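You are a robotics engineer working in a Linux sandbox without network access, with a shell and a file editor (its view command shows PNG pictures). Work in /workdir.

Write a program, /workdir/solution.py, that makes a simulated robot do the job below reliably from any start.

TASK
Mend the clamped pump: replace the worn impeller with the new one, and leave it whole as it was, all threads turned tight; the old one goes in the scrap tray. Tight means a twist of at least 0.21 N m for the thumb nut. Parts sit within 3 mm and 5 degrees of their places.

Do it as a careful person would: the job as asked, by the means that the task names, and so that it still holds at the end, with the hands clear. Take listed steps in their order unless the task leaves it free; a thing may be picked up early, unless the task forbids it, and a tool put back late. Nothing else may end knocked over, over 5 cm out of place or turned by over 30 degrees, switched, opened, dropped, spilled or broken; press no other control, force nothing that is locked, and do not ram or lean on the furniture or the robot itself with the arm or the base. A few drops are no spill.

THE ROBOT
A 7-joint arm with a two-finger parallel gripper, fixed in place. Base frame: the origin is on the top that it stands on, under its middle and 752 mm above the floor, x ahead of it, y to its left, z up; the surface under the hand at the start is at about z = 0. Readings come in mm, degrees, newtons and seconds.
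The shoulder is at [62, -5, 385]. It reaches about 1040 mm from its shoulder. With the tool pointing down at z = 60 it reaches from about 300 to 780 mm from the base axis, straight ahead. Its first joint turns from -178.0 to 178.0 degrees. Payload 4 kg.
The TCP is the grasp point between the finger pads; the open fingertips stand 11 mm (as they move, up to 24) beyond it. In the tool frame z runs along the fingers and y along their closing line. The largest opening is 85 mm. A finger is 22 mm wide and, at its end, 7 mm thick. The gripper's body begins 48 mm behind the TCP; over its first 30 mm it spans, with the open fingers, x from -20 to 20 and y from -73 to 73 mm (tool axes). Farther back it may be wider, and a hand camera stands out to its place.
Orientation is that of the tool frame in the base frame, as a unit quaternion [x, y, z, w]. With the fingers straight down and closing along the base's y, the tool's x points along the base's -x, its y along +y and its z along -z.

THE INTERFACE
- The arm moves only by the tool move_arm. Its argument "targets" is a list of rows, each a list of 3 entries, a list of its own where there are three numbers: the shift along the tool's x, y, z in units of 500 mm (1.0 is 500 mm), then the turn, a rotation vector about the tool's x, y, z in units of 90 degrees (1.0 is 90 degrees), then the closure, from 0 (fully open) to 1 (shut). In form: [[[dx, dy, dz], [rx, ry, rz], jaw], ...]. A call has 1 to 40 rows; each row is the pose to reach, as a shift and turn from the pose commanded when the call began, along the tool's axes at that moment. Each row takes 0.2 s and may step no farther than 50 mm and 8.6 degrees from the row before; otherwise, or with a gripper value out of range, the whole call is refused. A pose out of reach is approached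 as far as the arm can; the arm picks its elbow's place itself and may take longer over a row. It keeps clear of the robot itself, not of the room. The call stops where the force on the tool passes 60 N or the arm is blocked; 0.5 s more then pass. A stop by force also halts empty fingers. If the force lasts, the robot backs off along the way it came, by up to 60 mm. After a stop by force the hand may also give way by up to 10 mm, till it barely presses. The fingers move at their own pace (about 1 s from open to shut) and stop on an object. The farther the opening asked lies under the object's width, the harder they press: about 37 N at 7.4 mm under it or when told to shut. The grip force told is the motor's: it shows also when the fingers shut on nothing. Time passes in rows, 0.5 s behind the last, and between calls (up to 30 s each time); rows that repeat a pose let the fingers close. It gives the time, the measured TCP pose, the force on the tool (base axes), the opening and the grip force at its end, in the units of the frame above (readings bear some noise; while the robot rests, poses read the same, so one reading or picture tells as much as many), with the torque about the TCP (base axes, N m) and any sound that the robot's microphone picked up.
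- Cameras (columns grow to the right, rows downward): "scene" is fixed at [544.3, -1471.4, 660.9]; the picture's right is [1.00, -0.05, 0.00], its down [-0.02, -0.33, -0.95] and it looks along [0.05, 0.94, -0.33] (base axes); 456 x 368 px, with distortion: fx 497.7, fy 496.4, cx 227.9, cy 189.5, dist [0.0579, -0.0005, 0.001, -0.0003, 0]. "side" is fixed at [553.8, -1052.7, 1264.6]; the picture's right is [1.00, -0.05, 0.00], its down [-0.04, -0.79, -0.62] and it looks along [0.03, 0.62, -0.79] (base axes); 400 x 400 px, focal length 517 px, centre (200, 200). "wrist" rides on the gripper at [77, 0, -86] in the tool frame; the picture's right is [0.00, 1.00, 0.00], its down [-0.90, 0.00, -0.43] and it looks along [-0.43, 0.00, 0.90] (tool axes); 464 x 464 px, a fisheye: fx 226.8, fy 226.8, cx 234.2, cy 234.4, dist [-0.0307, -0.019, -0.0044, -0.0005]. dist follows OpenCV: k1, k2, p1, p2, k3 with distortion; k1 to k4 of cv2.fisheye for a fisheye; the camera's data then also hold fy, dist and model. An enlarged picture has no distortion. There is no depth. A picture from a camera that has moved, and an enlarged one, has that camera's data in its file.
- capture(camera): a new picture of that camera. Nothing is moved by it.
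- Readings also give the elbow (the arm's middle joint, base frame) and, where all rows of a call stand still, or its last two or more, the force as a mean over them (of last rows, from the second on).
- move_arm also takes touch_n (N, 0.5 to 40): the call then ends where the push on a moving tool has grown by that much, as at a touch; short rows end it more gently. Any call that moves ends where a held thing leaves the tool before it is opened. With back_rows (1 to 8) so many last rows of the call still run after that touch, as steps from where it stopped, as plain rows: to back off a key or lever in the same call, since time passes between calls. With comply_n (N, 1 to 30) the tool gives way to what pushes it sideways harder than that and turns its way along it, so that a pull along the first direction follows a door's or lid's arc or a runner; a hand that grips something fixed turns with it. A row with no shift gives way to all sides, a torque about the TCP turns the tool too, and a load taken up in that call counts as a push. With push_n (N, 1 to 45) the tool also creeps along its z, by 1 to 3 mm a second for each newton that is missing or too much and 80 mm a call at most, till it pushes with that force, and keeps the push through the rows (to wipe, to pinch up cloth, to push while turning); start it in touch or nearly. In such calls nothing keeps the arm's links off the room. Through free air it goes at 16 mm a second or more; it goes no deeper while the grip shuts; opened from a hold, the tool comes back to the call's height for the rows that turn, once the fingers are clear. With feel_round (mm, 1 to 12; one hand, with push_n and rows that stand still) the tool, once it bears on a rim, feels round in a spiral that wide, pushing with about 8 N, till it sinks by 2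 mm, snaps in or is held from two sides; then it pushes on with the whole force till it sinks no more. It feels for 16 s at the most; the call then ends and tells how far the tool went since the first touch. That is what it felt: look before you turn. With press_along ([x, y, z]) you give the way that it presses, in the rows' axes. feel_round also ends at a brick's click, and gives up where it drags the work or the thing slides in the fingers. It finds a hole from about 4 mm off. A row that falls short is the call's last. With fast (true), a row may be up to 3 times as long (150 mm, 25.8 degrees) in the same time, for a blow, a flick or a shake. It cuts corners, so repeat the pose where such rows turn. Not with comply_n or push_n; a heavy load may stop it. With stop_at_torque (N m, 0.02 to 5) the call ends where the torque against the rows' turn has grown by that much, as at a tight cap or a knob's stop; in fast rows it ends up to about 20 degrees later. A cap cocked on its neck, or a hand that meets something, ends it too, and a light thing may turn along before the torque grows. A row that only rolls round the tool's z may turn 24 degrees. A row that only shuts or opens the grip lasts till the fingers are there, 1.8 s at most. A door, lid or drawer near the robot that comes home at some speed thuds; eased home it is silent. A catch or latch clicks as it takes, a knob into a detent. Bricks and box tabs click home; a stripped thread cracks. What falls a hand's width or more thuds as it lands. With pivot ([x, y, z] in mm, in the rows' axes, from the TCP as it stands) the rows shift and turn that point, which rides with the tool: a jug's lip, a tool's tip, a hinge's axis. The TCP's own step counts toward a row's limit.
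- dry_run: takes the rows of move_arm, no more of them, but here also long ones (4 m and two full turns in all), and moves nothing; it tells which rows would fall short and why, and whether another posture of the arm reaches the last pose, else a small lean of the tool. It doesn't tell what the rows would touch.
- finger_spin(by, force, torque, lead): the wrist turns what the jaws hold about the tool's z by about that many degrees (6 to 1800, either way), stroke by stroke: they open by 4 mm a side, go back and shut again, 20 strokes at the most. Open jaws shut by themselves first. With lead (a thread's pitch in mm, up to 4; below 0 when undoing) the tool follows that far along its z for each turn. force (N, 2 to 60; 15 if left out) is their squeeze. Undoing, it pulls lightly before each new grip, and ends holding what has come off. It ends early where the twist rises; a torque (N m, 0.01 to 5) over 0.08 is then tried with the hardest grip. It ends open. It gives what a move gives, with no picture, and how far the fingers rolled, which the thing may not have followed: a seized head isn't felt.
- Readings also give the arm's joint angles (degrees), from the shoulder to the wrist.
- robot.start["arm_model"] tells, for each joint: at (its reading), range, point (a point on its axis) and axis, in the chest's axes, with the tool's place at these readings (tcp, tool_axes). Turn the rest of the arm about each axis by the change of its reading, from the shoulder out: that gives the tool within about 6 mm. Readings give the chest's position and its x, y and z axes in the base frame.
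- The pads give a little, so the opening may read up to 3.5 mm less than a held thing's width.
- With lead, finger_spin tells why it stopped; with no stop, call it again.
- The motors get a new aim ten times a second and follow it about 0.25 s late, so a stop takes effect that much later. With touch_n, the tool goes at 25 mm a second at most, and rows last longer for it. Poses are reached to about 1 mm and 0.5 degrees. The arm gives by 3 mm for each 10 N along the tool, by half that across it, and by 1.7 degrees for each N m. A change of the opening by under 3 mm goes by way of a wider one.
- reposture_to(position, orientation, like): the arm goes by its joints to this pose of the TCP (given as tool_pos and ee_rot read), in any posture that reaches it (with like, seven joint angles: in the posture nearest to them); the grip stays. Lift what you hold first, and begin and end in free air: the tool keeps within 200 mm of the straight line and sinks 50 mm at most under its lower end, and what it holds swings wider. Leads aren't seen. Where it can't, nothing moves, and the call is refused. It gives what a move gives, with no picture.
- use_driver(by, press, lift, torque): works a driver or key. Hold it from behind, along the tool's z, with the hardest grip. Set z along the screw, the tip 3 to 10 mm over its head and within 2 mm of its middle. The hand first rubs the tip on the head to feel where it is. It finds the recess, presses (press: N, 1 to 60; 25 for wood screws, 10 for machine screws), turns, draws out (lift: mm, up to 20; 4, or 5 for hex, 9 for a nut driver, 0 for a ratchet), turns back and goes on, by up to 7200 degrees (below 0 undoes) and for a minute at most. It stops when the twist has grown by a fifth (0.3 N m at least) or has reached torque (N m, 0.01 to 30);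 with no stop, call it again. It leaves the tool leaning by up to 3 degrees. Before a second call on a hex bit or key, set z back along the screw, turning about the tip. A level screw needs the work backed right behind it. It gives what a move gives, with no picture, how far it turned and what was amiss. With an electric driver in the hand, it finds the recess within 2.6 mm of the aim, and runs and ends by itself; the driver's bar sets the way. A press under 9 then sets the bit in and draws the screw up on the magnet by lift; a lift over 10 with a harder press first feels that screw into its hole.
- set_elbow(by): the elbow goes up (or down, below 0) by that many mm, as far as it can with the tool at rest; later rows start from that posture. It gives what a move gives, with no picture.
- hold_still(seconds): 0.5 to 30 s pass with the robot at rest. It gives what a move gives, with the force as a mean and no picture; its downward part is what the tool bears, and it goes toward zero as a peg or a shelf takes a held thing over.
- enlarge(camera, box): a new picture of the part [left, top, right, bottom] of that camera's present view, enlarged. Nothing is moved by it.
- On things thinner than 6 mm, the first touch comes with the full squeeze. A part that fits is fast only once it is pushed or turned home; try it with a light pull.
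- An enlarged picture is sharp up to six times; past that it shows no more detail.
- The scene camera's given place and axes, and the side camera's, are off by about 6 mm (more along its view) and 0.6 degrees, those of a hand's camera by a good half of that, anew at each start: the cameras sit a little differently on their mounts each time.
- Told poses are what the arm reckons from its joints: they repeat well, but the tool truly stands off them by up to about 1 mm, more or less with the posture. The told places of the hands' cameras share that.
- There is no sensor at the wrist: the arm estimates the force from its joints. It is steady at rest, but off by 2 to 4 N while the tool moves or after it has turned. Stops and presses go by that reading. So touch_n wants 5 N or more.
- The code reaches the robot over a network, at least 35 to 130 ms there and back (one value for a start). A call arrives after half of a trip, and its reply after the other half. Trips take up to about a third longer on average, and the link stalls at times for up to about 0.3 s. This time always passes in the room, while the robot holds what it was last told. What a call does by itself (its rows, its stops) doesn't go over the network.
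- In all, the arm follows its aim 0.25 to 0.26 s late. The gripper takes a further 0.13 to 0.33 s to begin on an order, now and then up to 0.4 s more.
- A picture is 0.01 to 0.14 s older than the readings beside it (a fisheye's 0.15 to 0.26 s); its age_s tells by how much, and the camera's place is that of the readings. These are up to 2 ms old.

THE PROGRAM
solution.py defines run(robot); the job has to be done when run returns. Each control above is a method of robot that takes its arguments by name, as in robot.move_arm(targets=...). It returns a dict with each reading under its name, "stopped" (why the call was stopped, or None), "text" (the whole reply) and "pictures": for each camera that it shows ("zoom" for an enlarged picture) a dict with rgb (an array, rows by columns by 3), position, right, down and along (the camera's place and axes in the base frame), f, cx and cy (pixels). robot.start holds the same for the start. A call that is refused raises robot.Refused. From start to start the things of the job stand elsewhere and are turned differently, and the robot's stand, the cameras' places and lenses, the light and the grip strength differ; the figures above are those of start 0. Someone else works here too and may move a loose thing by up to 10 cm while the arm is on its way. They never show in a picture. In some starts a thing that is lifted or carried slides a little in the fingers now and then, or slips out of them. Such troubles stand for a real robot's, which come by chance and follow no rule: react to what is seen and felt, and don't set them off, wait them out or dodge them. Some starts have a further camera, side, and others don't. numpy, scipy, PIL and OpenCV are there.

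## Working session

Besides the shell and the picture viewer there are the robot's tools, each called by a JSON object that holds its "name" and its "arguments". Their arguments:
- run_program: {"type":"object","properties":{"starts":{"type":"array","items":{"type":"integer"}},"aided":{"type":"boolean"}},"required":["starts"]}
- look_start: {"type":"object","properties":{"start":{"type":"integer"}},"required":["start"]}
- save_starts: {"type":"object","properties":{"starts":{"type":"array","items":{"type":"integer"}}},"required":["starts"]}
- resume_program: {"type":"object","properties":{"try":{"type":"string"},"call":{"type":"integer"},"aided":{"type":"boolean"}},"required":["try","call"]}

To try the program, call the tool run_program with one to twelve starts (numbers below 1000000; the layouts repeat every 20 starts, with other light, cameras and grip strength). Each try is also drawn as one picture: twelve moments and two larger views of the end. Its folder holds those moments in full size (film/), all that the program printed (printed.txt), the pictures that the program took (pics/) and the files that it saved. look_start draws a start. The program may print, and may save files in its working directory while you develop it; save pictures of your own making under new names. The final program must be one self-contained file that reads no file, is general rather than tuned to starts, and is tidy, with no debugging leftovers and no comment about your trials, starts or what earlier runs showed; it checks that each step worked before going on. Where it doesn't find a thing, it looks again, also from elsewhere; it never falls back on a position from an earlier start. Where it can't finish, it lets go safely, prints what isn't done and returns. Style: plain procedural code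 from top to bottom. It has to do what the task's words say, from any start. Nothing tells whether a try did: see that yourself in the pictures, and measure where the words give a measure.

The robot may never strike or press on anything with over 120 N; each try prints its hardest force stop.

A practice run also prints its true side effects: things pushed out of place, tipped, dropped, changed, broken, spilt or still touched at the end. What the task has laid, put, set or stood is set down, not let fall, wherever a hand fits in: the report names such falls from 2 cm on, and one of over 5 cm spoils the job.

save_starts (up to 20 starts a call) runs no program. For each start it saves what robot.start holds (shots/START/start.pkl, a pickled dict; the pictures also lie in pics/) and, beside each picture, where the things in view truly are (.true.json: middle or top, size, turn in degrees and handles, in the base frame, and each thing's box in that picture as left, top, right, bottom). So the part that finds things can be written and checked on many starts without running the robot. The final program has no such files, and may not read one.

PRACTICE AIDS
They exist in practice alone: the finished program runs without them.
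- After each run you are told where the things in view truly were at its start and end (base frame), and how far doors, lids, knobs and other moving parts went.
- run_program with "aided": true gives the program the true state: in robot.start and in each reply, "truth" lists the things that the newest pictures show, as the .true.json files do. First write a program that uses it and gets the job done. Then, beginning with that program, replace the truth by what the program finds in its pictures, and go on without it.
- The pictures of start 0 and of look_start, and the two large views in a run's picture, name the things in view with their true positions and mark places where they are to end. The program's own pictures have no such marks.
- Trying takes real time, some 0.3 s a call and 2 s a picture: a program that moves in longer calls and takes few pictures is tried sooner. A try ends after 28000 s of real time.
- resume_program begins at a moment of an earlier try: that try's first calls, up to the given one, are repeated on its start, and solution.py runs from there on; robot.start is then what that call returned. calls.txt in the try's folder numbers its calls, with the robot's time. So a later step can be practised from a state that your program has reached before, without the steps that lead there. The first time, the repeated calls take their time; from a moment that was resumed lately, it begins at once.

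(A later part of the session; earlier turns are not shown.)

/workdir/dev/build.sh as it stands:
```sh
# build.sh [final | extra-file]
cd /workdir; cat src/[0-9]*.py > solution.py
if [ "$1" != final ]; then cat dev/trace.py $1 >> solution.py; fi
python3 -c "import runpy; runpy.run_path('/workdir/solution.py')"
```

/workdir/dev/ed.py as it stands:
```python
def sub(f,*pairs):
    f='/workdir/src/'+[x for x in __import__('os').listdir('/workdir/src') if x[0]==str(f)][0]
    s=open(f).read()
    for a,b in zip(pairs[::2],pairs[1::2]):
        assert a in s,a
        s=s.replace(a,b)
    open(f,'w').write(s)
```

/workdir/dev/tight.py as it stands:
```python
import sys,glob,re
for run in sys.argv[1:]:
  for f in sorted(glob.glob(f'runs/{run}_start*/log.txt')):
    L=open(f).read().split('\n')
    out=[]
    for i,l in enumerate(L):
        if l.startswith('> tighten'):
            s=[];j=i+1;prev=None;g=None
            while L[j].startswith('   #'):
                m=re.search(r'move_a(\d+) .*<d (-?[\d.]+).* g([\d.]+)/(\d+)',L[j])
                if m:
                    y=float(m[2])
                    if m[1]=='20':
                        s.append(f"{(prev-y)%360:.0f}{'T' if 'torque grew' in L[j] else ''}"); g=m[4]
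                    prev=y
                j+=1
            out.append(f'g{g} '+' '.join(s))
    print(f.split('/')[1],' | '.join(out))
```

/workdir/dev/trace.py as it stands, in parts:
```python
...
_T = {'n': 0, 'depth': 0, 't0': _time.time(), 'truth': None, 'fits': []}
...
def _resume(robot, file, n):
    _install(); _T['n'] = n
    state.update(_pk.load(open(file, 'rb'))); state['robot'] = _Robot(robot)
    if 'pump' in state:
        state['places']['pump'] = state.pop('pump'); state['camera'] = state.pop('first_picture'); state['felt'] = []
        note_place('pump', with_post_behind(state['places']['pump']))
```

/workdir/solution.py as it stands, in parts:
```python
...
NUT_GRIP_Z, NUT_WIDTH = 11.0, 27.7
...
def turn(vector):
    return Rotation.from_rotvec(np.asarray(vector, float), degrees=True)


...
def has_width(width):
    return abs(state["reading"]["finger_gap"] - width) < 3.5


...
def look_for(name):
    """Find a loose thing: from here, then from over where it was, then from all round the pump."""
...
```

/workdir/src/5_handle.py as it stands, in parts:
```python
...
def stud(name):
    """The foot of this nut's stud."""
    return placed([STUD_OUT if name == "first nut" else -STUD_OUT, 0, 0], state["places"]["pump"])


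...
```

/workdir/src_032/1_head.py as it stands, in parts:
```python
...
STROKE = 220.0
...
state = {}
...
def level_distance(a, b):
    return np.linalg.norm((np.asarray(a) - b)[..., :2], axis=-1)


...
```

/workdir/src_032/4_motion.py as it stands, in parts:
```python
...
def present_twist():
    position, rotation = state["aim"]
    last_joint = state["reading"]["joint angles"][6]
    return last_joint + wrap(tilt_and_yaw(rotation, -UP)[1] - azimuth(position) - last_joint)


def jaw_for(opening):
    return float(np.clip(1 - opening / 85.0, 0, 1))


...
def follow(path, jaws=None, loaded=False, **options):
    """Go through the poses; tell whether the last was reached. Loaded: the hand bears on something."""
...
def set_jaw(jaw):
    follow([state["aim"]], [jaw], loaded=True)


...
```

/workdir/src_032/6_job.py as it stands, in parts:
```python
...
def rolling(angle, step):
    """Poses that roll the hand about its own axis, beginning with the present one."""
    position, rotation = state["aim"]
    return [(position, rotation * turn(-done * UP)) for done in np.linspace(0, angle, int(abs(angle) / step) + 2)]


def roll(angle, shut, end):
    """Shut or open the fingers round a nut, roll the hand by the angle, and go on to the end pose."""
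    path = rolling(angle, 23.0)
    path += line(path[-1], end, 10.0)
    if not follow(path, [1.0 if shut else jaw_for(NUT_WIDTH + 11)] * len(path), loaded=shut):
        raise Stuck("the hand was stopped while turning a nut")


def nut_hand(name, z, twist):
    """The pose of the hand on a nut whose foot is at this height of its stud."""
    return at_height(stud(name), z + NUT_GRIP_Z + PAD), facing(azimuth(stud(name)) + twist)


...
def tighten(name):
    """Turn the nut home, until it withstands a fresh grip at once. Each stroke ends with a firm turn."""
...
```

```bash
cd /workdir && sed -n 398,424p runs/032_start45/log.txt | grep -v refine | cut -c1-200;  sed -n 470,497p runs/032_start45/log.txt | grep -v refine | cut -c1-200; grep -n "> unscrew" -A40 runs/032_start45/log.txt | head -45 | cut -c1-180
```

```text
   #255 move_a1 t=454.9 ([248.2 482.0 245.7] <d 178.5 t-0.8,-0.4>) F[0.0 0.4 -1.5] Tz-0.23 g27.6/41 q[42, 47, -50, 83, 38, 68, 80] ez674 
   #256 move_a5 t=456.4 ([248.2 481.6 237.2] <d 178.6 t-0.9,-0.4>) F[-1.0 -1.8 7.5] Tz0.17 g27.6/41 q[42, 48, -50, 84, 39, 67, 80] ez671 
= lower (([248.3 481.8 237.5] <d 178.7 t-0.8,-0.4>) 10) -> -0.29
   #257 move_a29 t=462.8 ([248.0 481.0 236.5] <d -41.0 t0.9,-0.5>) F[-3.7 -4.7 10.7] Tz0.6 g27.6/41 q[72, 37, 6, 88, -4, 55, -106] ez722 
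   #258 move_a1 t=463.5 ([248.0 481.0 236.5] <d -41.0 t0.9,-0.5>) F[-1.4 1.3 -6.8] Tz0.6 g27.6/41 q[72, 36, 6, 88, -4, 55, -106] ez722 
   #259 move_a1 t=464.2 ([248.0 481.0 236.5] <d -41.0 t0.9,-0.5>) F[-1.2 0.1 -2.1] Tz0.6 g27.6/40 q[72, 36, 6, 88, -4, 55, -106] ez722 
   #260 move_a1 t=465.4 ([246.9 480.9 236.6] <d -41.0 t0.9,-0.5>) F[-4.8 -1.6 0.5] Tz0.62 g38.8/0 q[73, 36, 6, 88, -4, 55, -106] ez723 
   #261 move_a1 t=466.1 ([248.5 480.7 237.0] <d -41.3 t0.1,-0.3>) F[-3.5 -2.8 0.4] Tz0.57 g38.8/0 q[72, 37, 6, 87, -4, 56, -106] ez721 
= start_thread  -> 209.39
   #262 move_a12 t=470.3 ([247.8 481.6 236.6] <d 178.7 t0.0,0.2>) F[-0.5 0.0 -0.4] Tz0.29 g38.8/0 q[36, 55, -66, 85, 51, 74, 71] ez629 
   #263 move_a12 t=474.8 ([248.7 481.0 236.1] <d -41.6 t-0.1,-0.2>) F[-0.1 -2.5 0.6] Tz0.55 g27.6/41 q[103, 51, 66, 88, -48, 72, -72] ez644 
   #264 move_a12 t=479.0 ([248.7 481.1 235.8] <d 178.9 t0.0,0.2>) F[0.3 0.4 -0.4] Tz0.23 g38.8/0 q[35, 56, -68, 85, 53, 75, 71] ez623 
   #265 move_a12 t=483.5 ([248.3 481.7 235.3] <d -41.6 t0.1,-0.1>) F[-2.3 -2.4 0.2] Tz0.46 g27.6/41 q[104, 52, 67, 88, -49, 73, -72] ez640 
   #266 move_a12 t=487.7 ([248.4 481.7 235.3] <d 178.6 t-0.1,-0.1>) F[0.7 -0.4 -0.9] Tz0.23 g38.4/0 q[36, 55, -65, 85, 50, 73, 72] ez633 
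   #267 move_a12 t=492.2 ([248.4 481.1 234.8] <d -41.6 t-0.2,-0.2>) F[-0.6 -2.8 1.0] Tz0.68 g27.6/41 q[102, 50, 63, 88, -46, 71, -74] ez649 
   #268 move_a12 t=496.7 ([247.3 480.8 234.5] <d 178.7 t-0.3,-0.2>) F[0.6 0.2 -0.6] Tz0.25 g38.4/0 q[36, 56, -66, 85, 52, 74, 71] ez627 
   #269 move_a12 t=501.4 ([249.0 480.6 233.8] <d -41.5 t-0.1,-0.2>) F[-0.5 -0.7 0.9] Tz0.41 g27.6/41 q[103, 51, 64, 88, -47, 72, -72] ez646 
   #270 move_a12 t=505.7 ([248.3 480.6 233.8] <d 178.5 t0.1,-0.1>) F[-0.2 0.2 0.2] Tz0.2 g38.8/0 q[36, 54, -64, 85, 50, 72, 72] ez636 
   #271 move_a12 t=510.2 ([248.4 481.4 233.2] <d -41.6 t0.1,0.2>) F[-4.6 -2.8 0.8] Tz0.45 g27.6/41 q[102, 49, 61, 88, -45, 70, -74] ez655 
   #272 move_a12 t=514.5 ([248.7 481.0 232.8] <d 178.7 t0.1,0.1>) F[-0.3 -0.4 -0.2] Tz0.3 g38.4/0 q[36, 55, -65, 85, 51, 73, 72] ez630 
   #273 move_a12 t=519.1 ([248.4 481.4 232.3] <d -41.8 t0.1,0.1>) F[-0.9 -2.8 0.4] Tz0.46 g27.6/41 q[102, 50, 62, 88, -46, 70, -74] ez651 
   #274 move_a12 t=523.6 ([247.4 481.0 232.7] <d 178.5 t0.0,0.2>) F[1.2 0.1 -0.3] Tz0.34 g38.4/0 q[35, 57, -69, 85, 54, 75, 70] ez618 
   #275 move_a12 t=528.1 ([249.1 480.6 232.3] <d -41.5 t-0.1,-0.2>) F[-1.1 -3.7 1.4] Tz0.59 g27.6/40 q[103, 52, 66, 88, -48, 72, -72] ez642 
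   #276 move_a12 t=532.6 ([247.8 481.5 231.7] <d 178.6 t0.0,0.2>) F[0.1 0.4 -0.1] Tz0.26 g38.8/0 q[37, 54, -62, 85, 49, 71, 73] ez638 
   #277 move_a12 t=537.0 ([248.5 480.8 231.8] <d -41.8 t-0.1,-0.2>) F[-0.1 -4.0 0.9] Tz0.55 g27.6/41 q[104, 53, 69, 88, -51, 74, -70] ez632 
> tighten (first nut) #277 t=537.0 real=570
   #278 move_a12 t=542.2 ([247.9 480.6 231.2] <d 178.7 t-0.0,-0.1>) F[-0.1 0.4 -1.2] Tz0.25 g38.4/0 q[38, 52, -59, 86, 47, 69, 74] ez648 
= check_grip () -> True
= grip ([0.1 -0.2 27.7] <d 44.8 t-0.9,0.1>) part ([324.0 557.3 224.0] <u 129.7 t0.6,0.1>) [('thumb nut', [248.0, 482.0, 212.0], 47.0, 0), ('thumb nut', [324.0, 558.0, 233.0], 87.0, 0)]
   #307 move_a2 t=592.1 ([324.4 557.7 246.5] <d 174.5 t-0.6,0.0>) F[-1.1 1.5 -1.4] Tz-0.04 g28.1/41 q[48, 56, -43, 58, 36, 78, 90] ez621 
   #308 move_a5 t=593.6 ([324.9 557.9 236.9] <d 174.5 t-1.0,-0.1>) F[-0.1 -4.1 8.1] Tz0.13 g28.1/41 q[48, 57, -42, 58, 36, 78, 90] ez616 
= lower (([324.6 557.9 237.7] <d 174.6 t-0.9,-0.1>) 10) -> -0.77
   #309 move_a29 t=600.0 ([324.3 557.7 236.4] <d -45.1 t0.4,-0.5>) F[-4.8 -4.8 10.4] Tz0.37 g28.1/40 q[68, 49, 6, 62, -5, 68, -107] ez658 
   #310 move_a1 t=600.7 ([324.3 557.6 236.5] <d -45.2 t0.5,-0.5>) F[-2.5 0.8 -4.2] Tz0.35 g28.1/40 q[68, 49, 6, 62, -5, 68, -107] ez658 
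   #311 move_a1 t=601.5 ([324.3 557.6 236.5] <d -45.2 t0.5,-0.5>) F[-2.9 -0.3 1.1] Tz0.34 g28.1/41 q[68, 49, 6, 62, -5, 68, -107] ez658 
   #312 move_a1 t=602.6 ([324.5 556.6 236.4] <d -45.3 t0.5,-0.5>) F[-3.3 -2.7 1.2] Tz0.32 g38.8/0 q[68, 49, 6, 62, -5, 68, -107] ez659 
   #313 move_a1 t=603.3 ([324.3 557.7 236.2] <d -45.3 t-0.0,-0.1>) F[-2.5 -3.6 0.5] Tz0.29 g38.8/0 q[67, 50, 6, 60, -5, 70, -107] ez655 
= start_thread  -> 209.39
   #314 move_a12 t=607.7 ([324.9 557.1 236.6] <d 174.7 t-0.0,-0.1>) F[0.7 -0.9 0.5] Tz0.01 g38.8/0 q[44, 61, -56, 59, 47, 80, 85] ez595 
   #315 move_a12 t=612.4 ([324.3 557.9 236.6] <d -45.6 t0.0,-0.3>) F[-3.2 -0.4 1.6] Tz0.32 g28.1/41 q[87, 58, 57, 62, -46, 80, -84] ez602 
   #316 move_a12 t=616.9 ([324.6 557.2 236.0] <d 174.4 t0.1,-0.1>) F[0.9 -1.2 0.6] Tz0.01 g38.4/0 q[44, 61, -56, 59, 47, 80, 84] ez596 
   #317 move_a12 t=621.6 ([324.8 558.0 235.2] <d -45.3 t0.2,0.2>) F[-4.4 -5.0 0.2] Tz0.22 g28.1/41 q[87, 59, 57, 62, -47, 81, -84] ez600 
   #318 move_a12 t=626.0 ([325.0 557.1 234.4] <d 174.7 t-0.0,-0.1>) F[0.4 -1.0 0.6] Tz-0.08 g38.4/0 q[44, 61, -56, 59, 47, 80, 85] ez594 
   #319 move_a12 t=630.7 ([324.6 557.7 235.2] <d -45.5 t0.3,0.1>) F[-2.3 -0.9 0.5] Tz0.15 g28.1/40 q[87, 58, 57, 62, -46, 80, -84] ez602 
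   #320 move_a12 t=635.2 ([324.4 557.1 234.8] <d 174.6 t0.1,-0.0>) F[1.0 -1.3 0.3] Tz0.17 g38.8/0 q[44, 61, -56, 59, 47, 80, 85] ez595 
   #321 move_a12 t=640.1 ([324.6 557.6 234.3] <d -45.5 t0.0,0.1>) F[-3.4 -3.0 0.5] Tz0.23 g28.1/40 q[87, 59, 57, 62, -47, 81, -84] ez600 
   #322 move_a12 t=644.5 ([324.8 557.1 234.0] <d 174.4 t-0.1,0.0>) F[0.3 -1.4 0.3] Tz-0.05 g38.4/0 q[44, 61, -56, 59, 47, 80, 85] ez594 
   #323 move_a12 t=649.2 ([324.8 557.8 233.4] <d -45.6 t0.0,0.0>) F[-3.8 -3.2 1.7] Tz0.28 g28.1/41 q[87, 59, 57, 62, -46, 80, -84] ez600 
   #324 move_a12 t=653.9 ([325.3 557.0 233.0] <d 174.8 t0.0,0.0>) F[0.2 -0.2 -0.1] Tz0.08 g38.4/0 q[44, 61, -56, 59, 47, 80, 85] ez593 
   #325 move_a12 t=658.8 ([324.4 557.8 232.5] <d -45.4 t0.0,0.1>) F[-3.4 -5.3 1.2] Tz0.27 g28.1/41 q[87, 59, 57, 62, -47, 80, -84] ez599 
   #326 move_a12 t=663.2 ([324.8 557.8 232.3] <d 174.7 t0.1,-0.1>) F[1.0 -1.9 0.6] Tz0.03 g38.8/0 q[44, 61, -56, 59, 47, 80, 85] ez593 
   #327 move_a12 t=667.9 ([324.9 557.4 232.8] <d -45.6 t-0.0,-0.1>) F[-0.7 -2.9 1.0] Tz0.1 g28.1/41 q[87, 58, 57, 62, -46, 80, -84] ez600 
   #328 move_a12 t=672.4 ([324.5 557.0 232.5] <d 174.5 t-0.2,0.2>) F[0.6 -1.0 0.7] Tz-0.03 g38.4/0 q[45, 60, -52, 59, 44, 79, 86] ez600 
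   #329 move_a12 t=677.2 ([325.0 557.5 232.0] <d -45.6 t0.1,-0.0>) F[0.3 -3.3 1.9] Tz0.26 g28.1/40 q[88, 60, 60, 62, -49, 81, -83] ez593 
> tighten (second nut) #329 t=677.2 real=732
60:> unscrew (first nut) #47 t=48.2 real=75
61-   #48 move_a17 t=52.7 ([247.9 481.5 265.8] <d -41.2 t-0.0,-0.1>) F[-4.9 -4.0 0.8] Tz0.32 g38.8/0 q[75, 35, 11, 84, -7, 61, -104] ez728 
62-   #49 move_a4 t=54.0 ([247.1 481.2 248.6] <d -41.0 t-0.0,-0.1>) F[0.6 0.6 0.5] Tz-0.09 g38.8/0 q[75, 36, 10, 86, -7, 59, -104] ez723 
63-   #50 move_a1 t=54.8 ([247.1 481.2 248.9] <d -41.5 t0.0,0.0>) F[0.5 0.7 0.9] Tz-0.11 g38.8/0 q[75, 36, 10, 86, -7, 59, -104] ez723 
64-   #51 move_a1 t=55.5 ([248.2 481.2 249.0] <d -41.5 t0.0,0.0>) F[0.7 0.6 1.4] Tz-0.14 g38.8/0 q[75, 36, 10, 86, -7, 59, -104] ez723 
65-   #52 move_a7 t=57.5 ([247.5 480.6 231.2] <d -41.5 t0.0,0.0>) F[-0.1 0.0 -0.4] Tz0.1 g38.8/0 q[75, 38, 10, 87, -8, 56, -104] ez717 
66-= lower (([248.0 481.1 231.0] <d -41.3 t-0.0,0.0>) 10) -> 0.20
67-   #53 move_a12 t=62.1 ([248.3 481.1 232.0] <d 179.0 t0.1,-0.0>) F[3.7 3.3 -10.9] Tz-0.25 g28.1/41 q[33, 65, -81, 85, 64, 84, 64] ez570 
68-   #54 move_a1 t=62.9 ([248.3 481.1 232.0] <d 178.9 t0.1,-0.0>) F[4.1 0.8 -0.8] Tz-0.26 g28.1/41 q[33, 65, -81, 85, 64, 84, 64] ez570 
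69-   #55 move_a12 t=66.7 ([247.7 481.9 232.1] <d -41.3 t0.0,0.0>) F[0.8 0.2 -1.6] Tz0.03 g38.8/0 q[107, 60, 80, 88, -59, 82, -65] ez590 
70-   #56 move_a12 t=70.9 ([248.7 481.1 232.8] <d 178.7 t0.3,0.1>) F[5.7 2.7 -10.6] Tz-0.01 g28.1/41 q[33, 64, -80, 85, 63, 82, 65] ez577 
71-   #57 move_a1 t=71.7 ([248.7 481.1 232.8] <d 178.6 t0.3,0.1>) F[7.0 1.0 -2.5] Tz-0.01 g28.1/41 q[33, 64, -79, 85, 63, 82, 64] ez577 
72-   #58 move_a12 t=75.7 ([247.5 480.8 232.2] <d -41.5 t0.1,-0.0>) F[-1.1 0.9 -1.7] Tz0.17 g38.4/0 q[107, 61, 82, 89, -61, 83, -64] ez583 
73-   #59 move_a12 t=80.1 ([248.7 481.1 232.9] <d 178.9 t0.3,0.1>) F[4.0 2.9 -11.5] Tz-0.05 g28.1/41 q[33, 63, -78, 85, 62, 81, 66] ez584 
74-   #60 move_a1 t=80.9 ([248.7 481.1 232.9] <d 178.9 t0.3,0.1>) F[3.8 1.4 -1.4] Tz-0.09 g28.1/41 q[33, 63, -78, 85, 61, 81, 66] ez584 
75-   #61 move_a12 t=84.9 ([247.8 481.6 232.7] <d -41.2 t-0.2,0.1>) F[0.5 0.0 -0.2] Tz0.05 g38.4/0 q[107, 62, 83, 88, -62, 85, -63] ez575 
76-   #62 move_a12 t=89.1 ([248.8 481.0 233.3] <d 178.7 t0.2,0.3>) F[0.2 3.5 -10.6] Tz-0.06 g28.1/41 q[33, 62, -76, 85, 60, 80, 66] ez590 
77-   #63 move_a1 t=89.8 ([248.8 481.0 233.3] <d 178.7 t0.3,0.3>) F[0.2 1.5 -1.8] Tz-0.06 g28.1/41 q[33, 62, -76, 85, 60, 80, 66] ez590 
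78-   #64 move_a12 t=93.8 ([247.9 481.2 234.2] <d -41.4 t0.1,-0.0>) F[0.2 0.0 -1.2] Tz0.23 g38.8/0 q[102, 49, 61, 88, -45, 70, -74] ez656 
79-   #65 move_a12 t=98.4 ([248.5 481.1 234.7] <d 178.9 t0.2,0.2>) F[3.9 4.5 -7.7] Tz-0.27 g28.1/41 q[36, 54, -64, 85, 50, 72, 73] ez636 
80-   #66 move_a1 t=99.1 ([248.5 481.1 234.7] <d 178.7 t0.2,0.1>) F[4.0 3.5 -0.4] Tz-0.28 g28.1/41 q[36, 54, -64, 85, 50, 72, 73] ez637 
81-   #67 move_a12 t=103.5 ([248.5 480.9 234.1] <d -41.4 t0.1,-0.1>) F[0.2 0.5 -1.0] Tz0.07 g38.4/0 q[104, 52, 68, 88, -50, 73, -71] ez637 
82-   #68 move_a12 t=108.0 ([247.6 481.3 234.7] <d 179.2 t0.2,0.2>) F[3.2 5.3 -10.2] Tz-0.06 g28.1/40 q[37, 52, -60, 85, 47, 70, 75] ez646 
83-   #69 move_a1 t=108.7 ([247.6 481.2 234.7] <d 179.1 t0.3,0.2>) F[3.3 5.7 -2.0] Tz-0.06 g28.1/41 q[37, 52, -60, 85, 47, 70, 75] ez647 
84-   #70 move_a12 t=113.0 ([248.7 480.7 234.1] <d -41.3 t0.2,-0.2>) F[-0.2 0.2 -0.9] Tz0.04 g38.4/0 q[104, 53, 69, 88, -51, 74, -70] ez632 
85-   #71 move_a12 t=117.5 ([248.3 481.0 235.4] <d 178.7 t0.2,0.2>) F[3.6 4.4 -11.5] Tz-0.13 g27.6/41 q[37, 53, -62, 85, 48, 71, 74] ez642 
86-   #72 move_a1 t=118.2 ([248.3 481.0 235.4] <d 178.7 t0.2,0.1>) F[3.8 0.8 -2.0] Tz-0.08 g27.6/41 q[37, 53, -62, 85, 48, 71, 74] ez642 
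87-   #73 move_a12 t=122.5 ([248.2 480.5 235.1] <d -41.5 t0.0,0.1>) F[-0.5 0.6 -0.5] Tz0.25 g38.8/0 q[103, 51, 66, 88, -49, 73, -72] ez643 
88-   #74 move_a12 t=127.0 ([248.0 481.2 236.3] <d 178.9 t0.0,0.1>) F[4.1 3.7 -12.2] Tz-0.11 g27.6/41 q[38, 52, -59, 85, 46, 70, 75] ez650 
89-   #75 move_a1 t=127.8 ([248.0 481.2 236.2] <d 178.7 t0.0,0.0>) F[4.1 0.9 -2.6] Tz-0.08 g27.6/41 q[38, 52, -59, 85, 46, 70, 75] ez650 
90-   #76 move_a12 t=132.1 ([247.6 481.4 235.3] <d -41.5 t-0.1,0.0>) F[-0.5 0.0 -2.0] Tz0.1 g38.4/0 q[104, 52, 67, 88, -50, 74, -71] ez638 
91-   #77 move_a12 t=136.6 ([248.9 481.2 237.2] <d 179.0 t0.1,0.1>) F[5.8 3.7 -9.6] Tz-0.11 g27.6/41 q[37, 52, -61, 85, 47, 71, 75] ez646 
92-   #78 move_a1 t=137.3 ([248.9 481.2 237.2] <d 179.0 t0.1,0.1>) F[6.4 2.1 -2.7] Tz-0.03 g27.6/41 q[37, 52, -61, 85, 47, 70, 75] ez646 
93-   #79 move_a12 t=141.6 ([247.5 481.1 236.1] <d -41.2 t0.0,0.0>) F[0.2 0.1 -1.9] Tz0.18 g38.4/0 q[104, 53, 69, 88, -51, 75, -70] ez634 
94-   #80 move_a12 t=145.9 ([248.1 481.5 241.4] <d 178.9 t0.1,-0.0>) F[3.8 2.2 -3.3] Tz-0.19 g27.6/41 q[37, 53, -63, 85, 48, 72, 74] ez643 
95-> draw_off (227.00) #80 t=145.9 real=167
96-   #81 move_a3 t=147.0 ([248.2 481.0 254.6] <d 178.9 t0.1,-0.0>) F[0.2 0.5 -0.9] Tz-0.02 g27.6/40 q[37, 52, -63, 84, 47, 73, 74] ez649 
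97-> park () #81 t=147.0 real=169
98-= free_spot (first nut 150) -> [80.0 480.0 0.0]
99-= placing_hand ([80.0 480.0 0.0]) -> ([80.0 480.0 27.0] <d 87.6 t-0.0,-0.0>)
100-   #82 move_a18 t=151.4 ([79.8 479.4 82.5] <d 87.7 t0.0,0.0>) F[-2.6 -2.0 0.2] Tz0.23 g27.6/41 q[69, 54, -30, 99, 40, 38, -34] ez636 
--
116:> unscrew (second nut) #88 t=160.5 real=185
117-   #89 move_a21 t=165.4 ([324.1 556.6 265.9] <d -45.5 t0.1,-0.0>) F[-1.7 -0.9 1.8] Tz0.06 g38.8/0 q[63, 48, -3, 58, 2, 73, -112] ez665 
118-   #90 move_a4 t=166.7 ([324.2 556.5 249.0] <d -45.5 t0.1,-0.0>) F[-0.3 -0.1 0.4] Tz-0.05 g38.8/0 q[63, 49, -3, 60, 2, 71, -111] ez660 
```

```bash
cd /workdir/dev && python3 - <<'E'
from ed import sub
sub(5, """            pose = look_for(name)
            continue
        pose, planned""", """            pose, failed = look_for(name), []
            continue
        pose, planned""")
sub(6, '''    """Turn the nut home, until it withstands a fresh grip at once. Each stroke ends with a firm turn."""
    for _ in range(8):''', '''    """Turn the nut home, until it has twice withstood a fresh grip at once. Each stroke ends with a firm turn."""
    stands = 0
    for _ in range(10):''',
'''        if withstood and has_width(NUT_WIDTH):
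''', '''        stands += withstood and has_width(NUT_WIDTH)
        if stands == 2:
''')
E
cd .. && bash dev/build.sh && grep -n "def tighten" -A16 solution.py
```

```text
1574:def tighten(name):
1575-    """Turn the nut home, until it has twice withstood a fresh grip at once. Each stroke ends with a firm turn."""
1576-    stands = 0
1577-    for _ in range(10):
1578-        roll(STROKE / 2 - present_twist(), False, nut_hand(name, COVER_TOP_Z, STROKE / 2))
1579-        set_jaw(1.0)
1580-        follow(rolling(40 - STROKE, 10.0), loaded=True, stop_at_torque=TIGHT_TORQUE)
1581-        withstood = "torque" in (state["reading"]["stopped"] or "") and present_twist() > STROKE / 2 - 25
1582-        follow(rolling(-40, 8.0), loaded=True)
1583-        stands += withstood and has_width(NUT_WIDTH)
1584-        if stands == 2:
1585-            set_jaw(jaw_for(NUT_WIDTH + 14))
1586-            return
1587-    raise Stuck(f"the {name} does not get tight")
1588-
1589-
1590-def screw_on(name):
```

{"name": "run_program", "arguments": {"starts": [52,53,54,55,56,57,58,59,60,61,62,63], "aided": true}}

```text
start 52: the program ran to its end; ended at 739 s after 321 calls; force stops 0; side effects: none; picture: runs/033_start52/film.png
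truly, at the start (base frame, mm): new impeller middle [661.0, 215.0, 12.0], turned 156.0 degrees; strainer cover middle [520.0, 165.0, 196.0], turned 0.0 degrees; thumb nut middle [466.0, 165.0, 212.0], turned 0.0 degrees; thumb nut middle [574.0, 165.0, 212.0], turned 0.0 degrees; scrap tray top [200.0, 200.0, 4.0], turned 0.0 degrees; submersible pump middle [231.0, 522.0, 140.0], turned 4.0 degrees; submersible pump middle [109.0, 538.0, 140.0], turned -6.0 degrees
truly, at the end (base frame, mm): new impeller middle [520.0, 165.0, 184.0], turned 180.0 degrees; strainer cover middle [521.0, 165.0, 196.0], turned 0.0 degrees; thumb nut middle [466.0, 165.0, 212.0], turned 6.0 degrees; thumb nut middle [574.0, 165.0, 212.0], turned 14.0 degrees; worn impeller middle [220.0, 210.0, 16.0], turned 39.0 degrees; scrap tray top [200.0, 200.0, 4.0], turned 0.0 degrees; leaflet middle [768.0, 394.0, 133.0], turned 4.0 degrees
The pump is whole with its new impeller, and the worn one is in the scrap tray.
real time 777

start 53: the program ran to its end; ended at 711 s after 329 calls; force stops 0; side effects: none; picture: runs/033_start53/film.png
truly, at the start (base frame, mm): new impeller middle [543.0, 130.0, 12.0], turned 137.0 degrees; strainer cover middle [520.0, 265.0, 196.0], turned 0.0 degrees; thumb nut middle [466.0, 265.0, 212.0], turned 0.0 degrees; thumb nut middle [574.0, 265.0, 212.0], turned 0.0 degrees; scrap tray top [200.0, 300.0, 4.0], turned 0.0 degrees
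truly, at the end (base frame, mm): new impeller middle [520.0, 265.0, 184.0], turned 120.0 degrees; strainer cover middle [520.0, 265.0, 196.0], turned 0.0 degrees; thumb nut middle [466.0, 265.0, 212.0], turned 3.0 degrees; thumb nut middle [574.0, 265.0, 212.0], turned 5.0 degrees; worn impeller middle [199.0, 302.0, 16.0], turned 35.0 degrees; scrap tray top [200.0, 300.0, 4.0], turned 0.0 degrees; leaflet middle [749.0, 551.0, 133.0], turned 15.0 degrees
The pump is whole with its new impeller, and the worn one is in the scrap tray.
real time 739

start 54: the program ran to its end; ended at 682 s after 302 calls; force stops 0; side effects: none; picture: runs/033_start54/film.png
truly, at the start (base frame, mm): new impeller middle [359.0, 211.0, 12.0], turned -152.0 degrees; strainer cover middle [520.0, 165.0, 196.0], turned 0.0 degrees; thumb nut middle [466.0, 165.0, 212.0], turned 0.0 degrees; thumb nut middle [574.0, 165.0, 212.0], turned 0.0 degrees; scrap tray top [200.0, 200.0, 4.0], turned 0.0 degrees
truly, at the end (base frame, mm): new impeller middle [520.0, 165.0, 184.0], turned 179.0 degrees; strainer cover middle [520.0, 165.0, 196.0], turned 0.0 degrees; thumb nut middle [466.0, 165.0, 212.0], turned 7.0 degrees; thumb nut middle [574.0, 165.0, 212.0], turned 12.0 degrees; worn impeller middle [221.0, 211.0, 16.0], turned 38.0 degrees; scrap tray top [200.0, 200.0, 4.0], turned 0.0 degrees; leaflet middle [866.0, 298.0, 133.0], turned 19.0 degrees
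The pump is whole with its new impeller, and the worn one is in the scrap tray.
real time 748

start 55: the program ran to its end; ended at 737 s after 328 calls; force stops 0; side effects: none; picture: runs/033_start55/film.png
truly, at the start (base frame, mm): new impeller middle [654.0, -497.0, 12.0], turned 128.0 degrees; strainer cover middle [590.0, -216.0, 196.0], turned -45.0 degrees; thumb nut middle [552.0, -177.0, 212.0], turned -45.0 degrees; thumb nut middle [629.0, -254.0, 212.0], turned -45.0 degrees; scrap tray top [389.0, 35.0, 4.0], turned -45.0 degrees; submersible pump middle [563.0, 339.0, 140.0], turned -51.0 degrees; submersible pump middle [639.0, 242.0, 140.0], turned -41.0 degrees; submersible pump middle [474.0, 415.0, 140.0], turned -37.0 degrees
truly, at the end (base frame, mm): new impeller middle [590.0, -216.0, 184.0], turned 134.0 degrees; strainer cover middle [590.0, -216.0, 196.0], turned -45.0 degrees; thumb nut middle [552.0, -177.0, 212.0], turned -41.0 degrees; thumb nut middle [629.0, -254.0, 212.0], turned -28.0 degrees; worn impeller middle [390.0, 36.0, 16.0], turned -24.0 degrees; scrap tray top [389.0, 35.0, 4.0], turned -45.0 degrees; leaflet middle [947.0, -316.0, 133.0], turned -48.0 degrees
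The pump is whole with its new impeller, and the worn one is in the scrap tray.
real time 820

start 56: the program ran to its end; ended at 711 s after 320 calls; force stops 0; side effects: none; picture: runs/033_start56/film.png
truly, at the start (base frame, mm): new impeller middle [602.0, 259.0, 12.0], turned -143.0 degrees; strainer cover middle [470.0, 265.0, 196.0], turned 0.0 degrees; thumb nut middle [416.0, 265.0, 212.0], turned 0.0 degrees; thumb nut middle [524.0, 265.0, 212.0], turned 0.0 degrees; scrap tray top [150.0, 300.0, 4.0], turned 0.0 degrees; submersible pump middle [181.0, 622.0, 140.0], turned 4.0 degrees; scrap tray middle [150.0, 300.0, 18.0], turned 0.0 degrees
truly, at the end (base frame, mm): new impeller middle [470.0, 265.0, 184.0], turned -119.0 degrees; strainer cover middle [470.0, 265.0, 196.0], turned 0.0 degrees; thumb nut middle [416.0, 265.0, 212.0], turned 10.0 degrees; thumb nut middle [524.0, 265.0, 212.0], turned 9.0 degrees; worn impeller middle [151.0, 302.0, 16.0], turned 48.0 degrees; scrap tray top [150.0, 300.0, 4.0], turned 0.0 degrees
The pump is whole with its new impeller, and the worn one is in the scrap tray.
real time 746

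start 57: the program ran to its end; ended at 710 s after 314 calls; force stops 0; side effects: none; picture: runs/033_start57/film.png
truly, at the start (base frame, mm): new impeller middle [675.0, 159.0, 12.0], turned 95.0 degrees; strainer cover middle [570.0, 265.0, 196.0], turned 0.0 degrees; thumb nut middle [516.0, 265.0, 212.0], turned 0.0 degrees; thumb nut middle [624.0, 265.0, 212.0], turned 0.0 degrees; scrap tray top [250.0, 300.0, 4.0], turned 0.0 degrees
truly, at the end (base frame, mm): new impeller middle [570.0, 265.0, 184.0], turned 120.0 degrees; strainer cover middle [570.0, 265.0, 196.0], turned 0.0 degrees; thumb nut middle [516.0, 265.0, 212.0], turned 4.0 degrees; thumb nut middle [624.0, 265.0, 212.0], turned 10.0 degrees; worn impeller middle [250.0, 301.0, 16.0], turned 28.0 degrees; scrap tray top [250.0, 300.0, 4.0], turned 0.0 degrees; leaflet middle [861.0, 492.0, 133.0], turned 11.0 degrees
The pump is whole with its new impeller, and the worn one is in the scrap tray.
real time 776

start 58: the program ran to its end; ended at 774 s after 344 calls; force stops 0; side effects: none; picture: runs/033_start58/film.png
truly, at the start (base frame, mm): new impeller middle [585.0, 375.0, 12.0], turned 5.0 degrees; strainer cover middle [470.0, 265.0, 196.0], turned 0.0 degrees; thumb nut middle [416.0, 265.0, 212.0], turned 0.0 degrees; thumb nut middle [524.0, 265.0, 212.0], turned 0.0 degrees; scrap tray top [150.0, 300.0, 4.0], turned 0.0 degrees; submersible pump middle [181.0, 622.0, 140.0], turned 4.0 degrees; submersible pump middle [59.0, 638.0, 140.0], turned -6.0 degrees
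truly, at the end (base frame, mm): new impeller middle [470.0, 265.0, 184.0], turned 120.0 degrees; strainer cover middle [471.0, 265.0, 196.0], turned 0.0 degrees; thumb nut middle [416.0, 265.0, 212.0], turned 9.0 degrees; thumb nut middle [524.0, 265.0, 212.0], turned 5.0 degrees; worn impeller middle [151.0, 301.0, 16.0], turned 43.0 degrees; scrap tray top [150.0, 300.0, 4.0], turned 0.0 degrees; leaflet middle [701.0, 558.0, 133.0], turned -9.0 degrees
The pump is whole with its new impeller, and the worn one is in the scrap tray.
real time 805

start 59: the program ran to its end; ended at 760 s after 356 calls; force stops 0; side effects: none; picture: runs/033_start59/film.png
truly, at the start (base frame, mm): new impeller middle [580.0, -292.0, 12.0], turned 102.0 degrees; strainer cover middle [520.0, -145.0, 196.0], turned -45.0 degrees; thumb nut middle [482.0, -107.0, 212.0], turned -45.0 degrees; thumb nut middle [558.0, -183.0, 212.0], turned -45.0 degrees; scrap tray top [318.0, 106.0, 4.0], turned -45.0 degrees
truly, at the end (base frame, mm): new impeller middle [520.0, -145.0, 184.0], turned 135.0 degrees; strainer cover middle [520.0, -145.0, 196.0], turned -45.0 degrees; thumb nut middle [482.0, -107.0, 212.0], turned -40.0 degrees; thumb nut middle [558.0, -183.0, 212.0], turned -40.0 degrees; worn impeller middle [326.0, 114.0, 16.0], turned -7.0 degrees; scrap tray top [318.0, 106.0, 4.0], turned -45.0 degrees; leaflet middle [849.0, -66.0, 133.0], turned -41.0 degrees
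! take_off Slipped the cover slipped out of the fingers
! put_on Slipped the new impeller slipped out of the fingers
The pump is whole with its new impeller, and the worn one is in the scrap tray.
real time 831

start 60: the program ran to its end; ended at 719 s after 329 calls; force stops 0; side effects: none; picture: runs/033_start60/film.png
truly, at the start (base frame, mm): new impeller middle [691.0, -397.0, 12.0], turned 92.0 degrees; strainer cover middle [590.0, -216.0, 196.0], turned -45.0 degrees; thumb nut middle [552.0, -177.0, 212.0], turned -45.0 degrees; thumb nut middle [629.0, -254.0, 212.0], turned -45.0 degrees; scrap tray top [389.0, 35.0, 4.0], turned -45.0 degrees
truly, at the end (base frame, mm): new impeller middle [591.0, -216.0, 184.0], turned 75.0 degrees; strainer cover middle [591.0, -216.0, 196.0], turned -45.0 degrees; thumb nut middle [552.0, -177.0, 212.0], turned -41.0 degrees; thumb nut middle [629.0, -254.0, 212.0], turned -33.0 degrees; worn impeller middle [389.0, 34.0, 16.0], turned -24.0 degrees; scrap tray top [389.0, 35.0, 4.0], turned -45.0 degrees; leaflet middle [973.0, -203.0, 133.0], turned -55.0 degrees
The pump is whole with its new impeller, and the worn one is in the scrap tray.
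real time 731

start 61: the program ran to its end; ended at 722 s after 330 calls; force stops 0; side effects: none; picture: runs/033_start61/film.png
truly, at the start (base frame, mm): new impeller middle [676.0, -303.0, 12.0], turned -18.0 degrees; strainer cover middle [484.0, -180.0, 196.0], turned -45.0 degrees; thumb nut middle [446.0, -142.0, 212.0], turned -45.0 degrees; thumb nut middle [523.0, -218.0, 212.0], turned -45.0 degrees; scrap tray top [283.0, 71.0, 4.0], turned -45.0 degrees
truly, at the end (base frame, mm): new impeller middle [485.0, -180.0, 184.0], turned 15.0 degrees; strainer cover middle [485.0, -180.0, 196.0], turned -45.0 degrees; thumb nut middle [446.0, -142.0, 212.0], turned -38.0 degrees; thumb nut middle [523.0, -218.0, 212.0], turned -30.0 degrees; worn impeller middle [305.0, 62.0, 16.0], turned -1.0 degrees; scrap tray top [283.0, 71.0, 4.0], turned -45.0 degrees
The pump is whole with its new impeller, and the worn one is in the scrap tray.
real time 751

start 62: the program ran to its end; ended at 695 s after 315 calls; force stops 0; side effects: none; picture: runs/033_start62/film.png
truly, at the start (base frame, mm): new impeller middle [432.0, -34.0, 12.0], turned -69.0 degrees; strainer cover middle [491.0, 117.0, 196.0], turned -135.0 degrees; thumb nut middle [530.0, 155.0, 212.0], turned -135.0 degrees; thumb nut middle [453.0, 78.0, 212.0], turned -135.0 degrees; scrap tray top [743.0, 318.0, 4.0], turned -135.0 degrees
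truly, at the end (base frame, mm): new impeller middle [491.0, 117.0, 184.0], turned -136.0 degrees; strainer cover middle [492.0, 117.0, 196.0], turned -135.0 degrees; thumb nut middle [530.0, 155.0, 212.0], turned -116.0 degrees; thumb nut middle [453.0, 78.0, 212.0], turned -125.0 degrees; worn impeller middle [721.0, 310.0, 16.0], turned -140.0 degrees; scrap tray top [743.0, 318.0, 4.0], turned -135.0 degrees; leaflet middle [512.0, -184.0, 133.0], turned -131.0 degrees
The pump is whole with its new impeller, and the worn one is in the scrap tray.
real time 779

start 63: the program ran to its end; ended at 759 s after 336 calls; force stops 0; side effects: none; picture: runs/033_start63/film.png
truly, at the start (base frame, mm): new impeller middle [237.0, -763.0, 12.0], turned -156.0 degrees; strainer cover middle [265.0, -570.0, 196.0], turned -90.0 degrees; thumb nut middle [265.0, -516.0, 212.0], turned -90.0 degrees; thumb nut middle [265.0, -624.0, 212.0], turned -90.0 degrees; scrap tray top [300.0, -250.0, 4.0], turned -90.0 degrees
truly, at the end (base frame, mm): new impeller middle [265.0, -570.0, 184.0], turned -150.0 degrees; strainer cover middle [265.0, -571.0, 196.0], turned -90.0 degrees; thumb nut middle [265.0, -516.0, 212.0], turned -84.0 degrees; thumb nut middle [265.0, -624.0, 212.0], turned -71.0 degrees; worn impeller middle [300.0, -251.0, 16.0], turned -61.0 degrees; scrap tray top [300.0, -250.0, 4.0], turned -90.0 degrees; leaflet middle [585.0, -745.0, 133.0], turned -93.0 degrees
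The pump is whole with its new impeller, and the worn one is in the scrap tray.
real time 824
```

```bash
cd /workdir && python3 dev/tight.py 033; for s in 52 53 54 55 56 57 58 59 60 61 62 63; do echo -n "$s: "; grep "^= grip.*thumb nut" runs/033_start$s/log.txt | grep -o "23[0-9].0\], [-0-9.]*" | cut -d, -f2 | tr '\n' ' '; echo; done; python3 dev/audit.py 033; cat dev/res.py
```

```text
033_start52 g40 180 5T 6T | g40 180 12T 18T
033_start53 g45 181 2T 3T | g44 180 16T 4T
033_start54 g38 180 6T 28T 5T | g38 180 1T 15T
033_start55 g44 180 32T 1T 14T | g44 180 16T 1T
033_start56 g41 180 17T 2T | g40 180 13T 1T
033_start57 g35 180 2T 2T | g34 180 8T 11T
033_start58 g36 180 2T 2T | g36 180 16T 2T
033_start59 g37 180 19T 18T | g38 180 3T 2T
033_start60 g49 180 3T 18T | g48 180 13T 180 2T
033_start61 g44 180 11T 9T | g45 29T 141T 4T 13T
033_start62 g42 180 5T 5T | g42 180 5T 9T
033_start63 g38 180 8T 6T | g38 180 4T 3T
52:  39.0  44.0 
53:  37.0  37.0 
54:  37.0  40.0 
55:  -9.0  1.0 
56:  42.0  39.0 
57:  33.0  37.0 
58:  38.0  32.0 
59:  -8.0  -13.0 
60:  -11.0  -1.0 
61:  -7.0  -2.0 
62:  -86.0  -96.0 
63:  -53.0  -43.0 
033_start52 Fmax (13.4, '#283', 'screw_on (second nut)') {'look_for': 4, 'examine': 0, 'pick_up': 6, 'park': 3, 'slide_on': 4, 'draw_off': 8, 'tq': 4, 'touch': 5}
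033_start53 Fmax (11.4, '#70', 'take_off (first nut)') {'look_for': 5, 'examine': 0, 'pick_up': 6, 'park': 3, 'slide_on': 4, 'draw_off': 8, 'tq': 4, 'touch': 5}
      put_on (cover) take_hold False
033_start54 Fmax (11.3, '#59', 'take_off (first nut)') {'look_for': 4, 'examine': 0, 'pick_up': 6, 'park': 3, 'slide_on': 4, 'draw_off': 8, 'tq': 5, 'touch': 5}
033_start55 Fmax (13.0, '#60', 'take_off (first nut)') {'look_for': 4, 'examine': 0, 'pick_up': 7, 'park': 4, 'slide_on': 4, 'draw_off': 9, 'tq': 5, 'touch': 5}
      put_on (new impeller) check_grip False
033_start56 Fmax (15.6, '#62', 'take_off (first nut)') {'look_for': 4, 'examine': 0, 'pick_up': 6, 'park': 3, 'slide_on': 4, 'draw_off': 8, 'tq': 4, 'touch': 6}
033_start57 Fmax (11.6, '#58', 'take_off (first nut)') {'look_for': 4, 'examine': 0, 'pick_up': 6, 'park': 3, 'slide_on': 4, 'draw_off': 8, 'tq': 4, 'touch': 5}
033_start58 Fmax (13.4, '#59', 'take_off (first nut)') {'look_for': 5, 'examine': 1, 'pick_up': 7, 'park': 4, 'slide_on': 4, 'draw_off': 9, 'tq': 4, 'touch': 6}
033_start59 Fmax (13.1, '#107', 'take_off (second nut)') {'look_for': 6, 'examine': 1, 'pick_up': 8, 'park': 3, 'slide_on': 5, 'draw_off': 10, 'tq': 4, 'touch': 5}
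      ! take_off Slipped the cover slipped out of the fingers
      ! put_on Slipped the new impeller slipped out of the fingers
033_start60 Fmax (10.7, '#97', 'take_off (second nut)') {'look_for': 4, 'examine': 0, 'pick_up': 6, 'park': 3, 'slide_on': 4, 'draw_off': 8, 'tq': 4, 'touch': 5}
033_start61 Fmax (12.6, '#73', 'take_off (first nut)') {'look_for': 4, 'examine': 0, 'pick_up': 6, 'park': 3, 'slide_on': 4, 'draw_off': 8, 'tq': 6, 'touch': 5}
033_start62 Fmax (13.9, '#104', 'take_off (second nut)') {'look_for': 4, 'examine': 0, 'pick_up': 6, 'park': 3, 'slide_on': 4, 'draw_off': 8, 'tq': 4, 'touch': 6}
033_start63 Fmax (21.8, '#62', 'take_off (first nut)') {'look_for': 5, 'examine': 0, 'pick_up': 7, 'park': 4, 'slide_on': 4, 'draw_off': 9, 'tq': 4, 'touch': 6}
      put_on (new impeller) check_grip False
def run(robot):
    _resume(robot, '/workdir/runs/023_start1/state_535.pkl', 535)
    import contextlib
    with open('log.txt', 'w', buffering=1) as f, contextlib.redirect_stdout(f):
        look_for('tray'); print('FOUND tray',_fmt(state['places']['tray']))
        for n in ('second nut','cover'):
            try:
                recover(n); fetch(n); park(); print('RES',n,_truth(n))
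            except Exception:
                import traceback; print('FAILED', traceback.format_exc())
```

```bash
cd /workdir && grep -n "^> tighten\|^> screw_on\|= start_thread" runs/033_start57/log.txt runs/033_start61/log.txt runs/033_start58/log.txt; ls runs/033_start57/state*; cat > dev/res.py <<'E'
def run(robot):
    _resume(robot, STATE, CALL)
    import contextlib
    out=[]
    def probe(name, z, thr, ang=40):
        roll(STROKE / 2 - present_twist(), False, nut_hand(name, z, STROKE / 2))
        set_jaw(1.0)
        a=state['reading']['wrist_torque'][2]
        follow(rolling(-ang, 10.0), loaded=True, stop_at_torque=thr)
        s="torque" in (state["reading"]["stopped"] or "")
        d=STROKE/2-present_twist()
        b=state['reading']['wrist_torque'][2]
        follow(rolling(min(-8,-(ang-d)), 8.0), loaded=True)
        c=state['reading']['wrist_torque'][2]
        set_jaw(jaw_for(39))
        e=state['reading']['wrist_torque'][2]
        return f"{thr}:{d:.0f}{'T' if s else ''}({a},{b},{c},{e})"
    with open('log.txt', 'w', buffering=1) as f, contextlib.redirect_stdout(f):
        name=NAME
        z=204.5
        for k in range(3):
            if k: roll(-STROKE, False, nut_hand(name, z, -STROKE / 2))
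            z+=0.61
            roll(STROKE, True, nut_hand(name, z, STROKE / 2))
        roll(-40, False, nut_hand(name, z, STROKE / 2-40))
        out.append('free '+' '.join(probe(name, z, t) for t in (0.04,0.07,0.1,0.13,0.16,0.2,0.25)*2))
        tighten(name)
        out.append('tight '+' '.join(probe(name, 204, t) for t in (0.3,0.35,0.4,0.45,0.5,0.6,0.7)*2))
    print('\n'.join(out))
E
```

```text
runs/033_start57/log.txt:326:> screw_on (first nut) #210 t=420.6 real=481
runs/033_start57/log.txt:362:= start_thread  -> 209.39
runs/033_start57/log.txt:379:> tighten (first nut) #245 t=527.6 real=591
runs/033_start57/log.txt:399:> screw_on (second nut) #261 t=560.5 real=625
runs/033_start57/log.txt:435:= start_thread  -> 209.39
runs/033_start57/log.txt:452:> tighten (second nut) #296 t=674.4 real=737
runs/033_start61/log.txt:332:> screw_on (first nut) #220 t=433.6 real=464
runs/033_start61/log.txt:367:= start_thread  -> 209.39
runs/033_start61/log.txt:384:> tighten (first nut) #254 t=531.8 real=568
runs/033_start61/log.txt:404:> screw_on (second nut) #270 t=565.2 real=603
runs/033_start61/log.txt:443:= start_thread  -> 209.39
runs/033_start61/log.txt:460:> tighten (second nut) #308 t=678.3 real=704
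runs/033_start58/log.txt:378:> screw_on (first nut) #235 t=487.7 real=544
runs/033_start58/log.txt:418:= start_thread  -> 209.39
runs/033_start58/log.txt:435:> tighten (first nut) #274 t=594.3 real=639
runs/033_start58/log.txt:455:> screw_on (second nut) #290 t=626.6 real=675
runs/033_start58/log.txt:492:= start_thread  -> 209.39
runs/033_start58/log.txt:509:> tighten (second nut) #326 t=738.0 real=770
runs/033_start57/state_0.pkl
runs/033_start57/state_130.pkl
runs/033_start57/state_147.pkl
runs/033_start57/state_150.pkl
runs/033_start57/state_166.pkl
runs/033_start57/state_19.pkl
runs/033_start57/state_193.pkl
runs/033_start57/state_210.pkl
runs/033_start57/state_245.pkl
runs/033_start57/state_261.pkl
runs/033_start57/state_29.pkl
runs/033_start57/state_296.pkl
runs/033_start57/state_43.pkl
runs/033_start57/state_88.pkl
```

```bash
cd /workdir && cp dev/res.py dev/res_tq.py && (echo "STATE,CALL,NAME='/workdir/runs/033_start57/state_296.pkl',296,'second nut'"; cat dev/res_tq.py) > dev/res.py && bash dev/build.sh dev/res.py && sed -n 296,298p runs/033_start57/calls.txt | cut -c1-150
```

```text
296 674.4 s move_arm
297 679.0 s move_arm
298 680.4 s move_arm
```

{"name": "resume_program", "arguments": {"try": "033_start57", "call": 296, "aided": true}}

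```text
start 57: the program ran to its end; ended at 961 s after 163 calls; force stops 0; side effects: none; picture: runs/034_start57/film.png
truly, at the start (base frame, mm): new impeller middle [675.0, 159.0, 12.0], turned 95.0 degrees; strainer cover middle [570.0, 265.0, 196.0], turned 0.0 degrees; thumb nut middle [516.0, 265.0, 212.0], turned 0.0 degrees; thumb nut middle [624.0, 265.0, 212.0], turned 0.0 degrees; scrap tray top [250.0, 300.0, 4.0], turned 0.0 degrees
truly, at the end (base frame, mm): new impeller middle [570.0, 265.0, 184.0], turned 120.0 degrees; strainer cover middle [570.0, 265.0, 196.0], turned 0.0 degrees; thumb nut middle [516.0, 265.0, 212.0], turned 4.0 degrees; thumb nut middle [624.0, 265.0, 212.0], turned 1.0 degrees; worn impeller middle [250.0, 301.0, 16.0], turned 28.0 degrees; scrap tray top [250.0, 300.0, 4.0], turned 0.0 degrees; leaflet middle [861.0, 492.0, 133.0], turned 11.0 degrees; scrap tray middle [250.0, 300.0, 18.0], turned 0.0 degrees
free 0.04:3T(-0.17,0.03,-0.02,0.04) 0.07:3T(0.17,-0.03,0.02,0.02) 0.1:40(-0.09,0.06,-0.03,-0.09) 0.13:40(0.11,-0.1,-0.09,-0.1) 0.16:7T(-0.11,0.16,-0.13,-0.14) 0.2:40(0.13,-0.19,0.1,0.1) 0.25:40(-0.08,0.04,0.03,-0.03) 0.04:40(0.18,-0.29,-0.24,-0.33) 0.07:40(-0.05,-0.2,-0.11,-0.13) 0.1:7T(-0.24,0.29,0.22,0.15) 0.13:40(0.28,-0.04,0.05,0.11) 0.16:40(0.04,-0.14,-0.23,-0.33) 0.2:40(-0.12,-0.09,-0.03,-0.09) 0.25:40(0.19,-0.25,-0.28,-0.3)
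tight 0.3:11T(-0.05,-0.04,0.18,-0.11) 0.35:12T(-0.13,-0.33,0.19,0.02) 0.4:12T(-0.09,-0.21,0.24,0.01) 0.45:12T(-0.08,-0.11,0.35,0.03) 0.5:40(0.0,0.13,0.02,-0.23) 0.6:40(0.18,0.14,-0.15,-0.38) 0.7:40(0.04,0.12,-0.15,-0.28) 0.3:12T(-0.18,-0.19,0.24,-0.1) 0.35:13T(0.23,-0.27,0.21,-0.18) 0.4:40(0.1,0.01,-0.11,-0.39) 0.45:40(-0.07,0.23,0.17,-0.02) 0.5:40(0.01,0.27,0.19,-0.06) 0.6:40(0.01,0.23,0.03,-0.18) 0.7:40(-0.02,0.31,0.15,-0.05)
```

```bash
cd /workdir && cat > dev/res_tq.py <<'E'
def run(robot):
    _resume(robot, STATE, CALL)
    import contextlib
    out=[]
    name=NAME
    def yaw():
        state['robot'].capture(camera='wrist')
        return [t['yaw'] for t in _T['truth'] if 'nut' in t['name'] and level_distance(t['centre'],stud(name))<5][0]
    def tz(): return state['reading']['wrist_torque'][2]
    def hold(s=1):
        state['reading']=state['robot'].hold_still(seconds=s); return tz()
    def probe(ang):
        set_jaw(1.0)
        follow(rolling(-ang, 8.0), loaded=True)
        c=tz(); c2=hold(); c3=hold()
        set_jaw(jaw_for(36))
        e=np.mean([tz(),hold(.5),hold(.5)])
        return f"{yaw():.0f}({c-e:.2f},{c2-e:.2f},{c3-e:.2f})"
    with open('log.txt', 'w', buffering=1) as f, contextlib.redirect_stdout(f):
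        roll(STROKE, False, nut_hand(name, 204, STROKE / 2))
        roll(-160, True, nut_hand(name, 204, STROKE / 2-160))
        for k in range(3):
            roll(STROKE / 2 - present_twist(), False, nut_hand(name, 204, STROKE / 2))
            out.append(' '.join(probe(a) for a in [7]*11+[20,20,40]))
            set_jaw(1.0)
            follow(rolling(55, 8.0), loaded=True)
            set_jaw(jaw_for(36))
            out.append(f'back {yaw()}')
    print('\n'.join(out))
E
(echo "STATE,CALL,NAME='/workdir/runs/033_start57/state_296.pkl',296,'second nut'"; cat dev/res_tq.py) > dev/res.py && bash dev/build.sh dev/res.py
```

```text
(no output)
```

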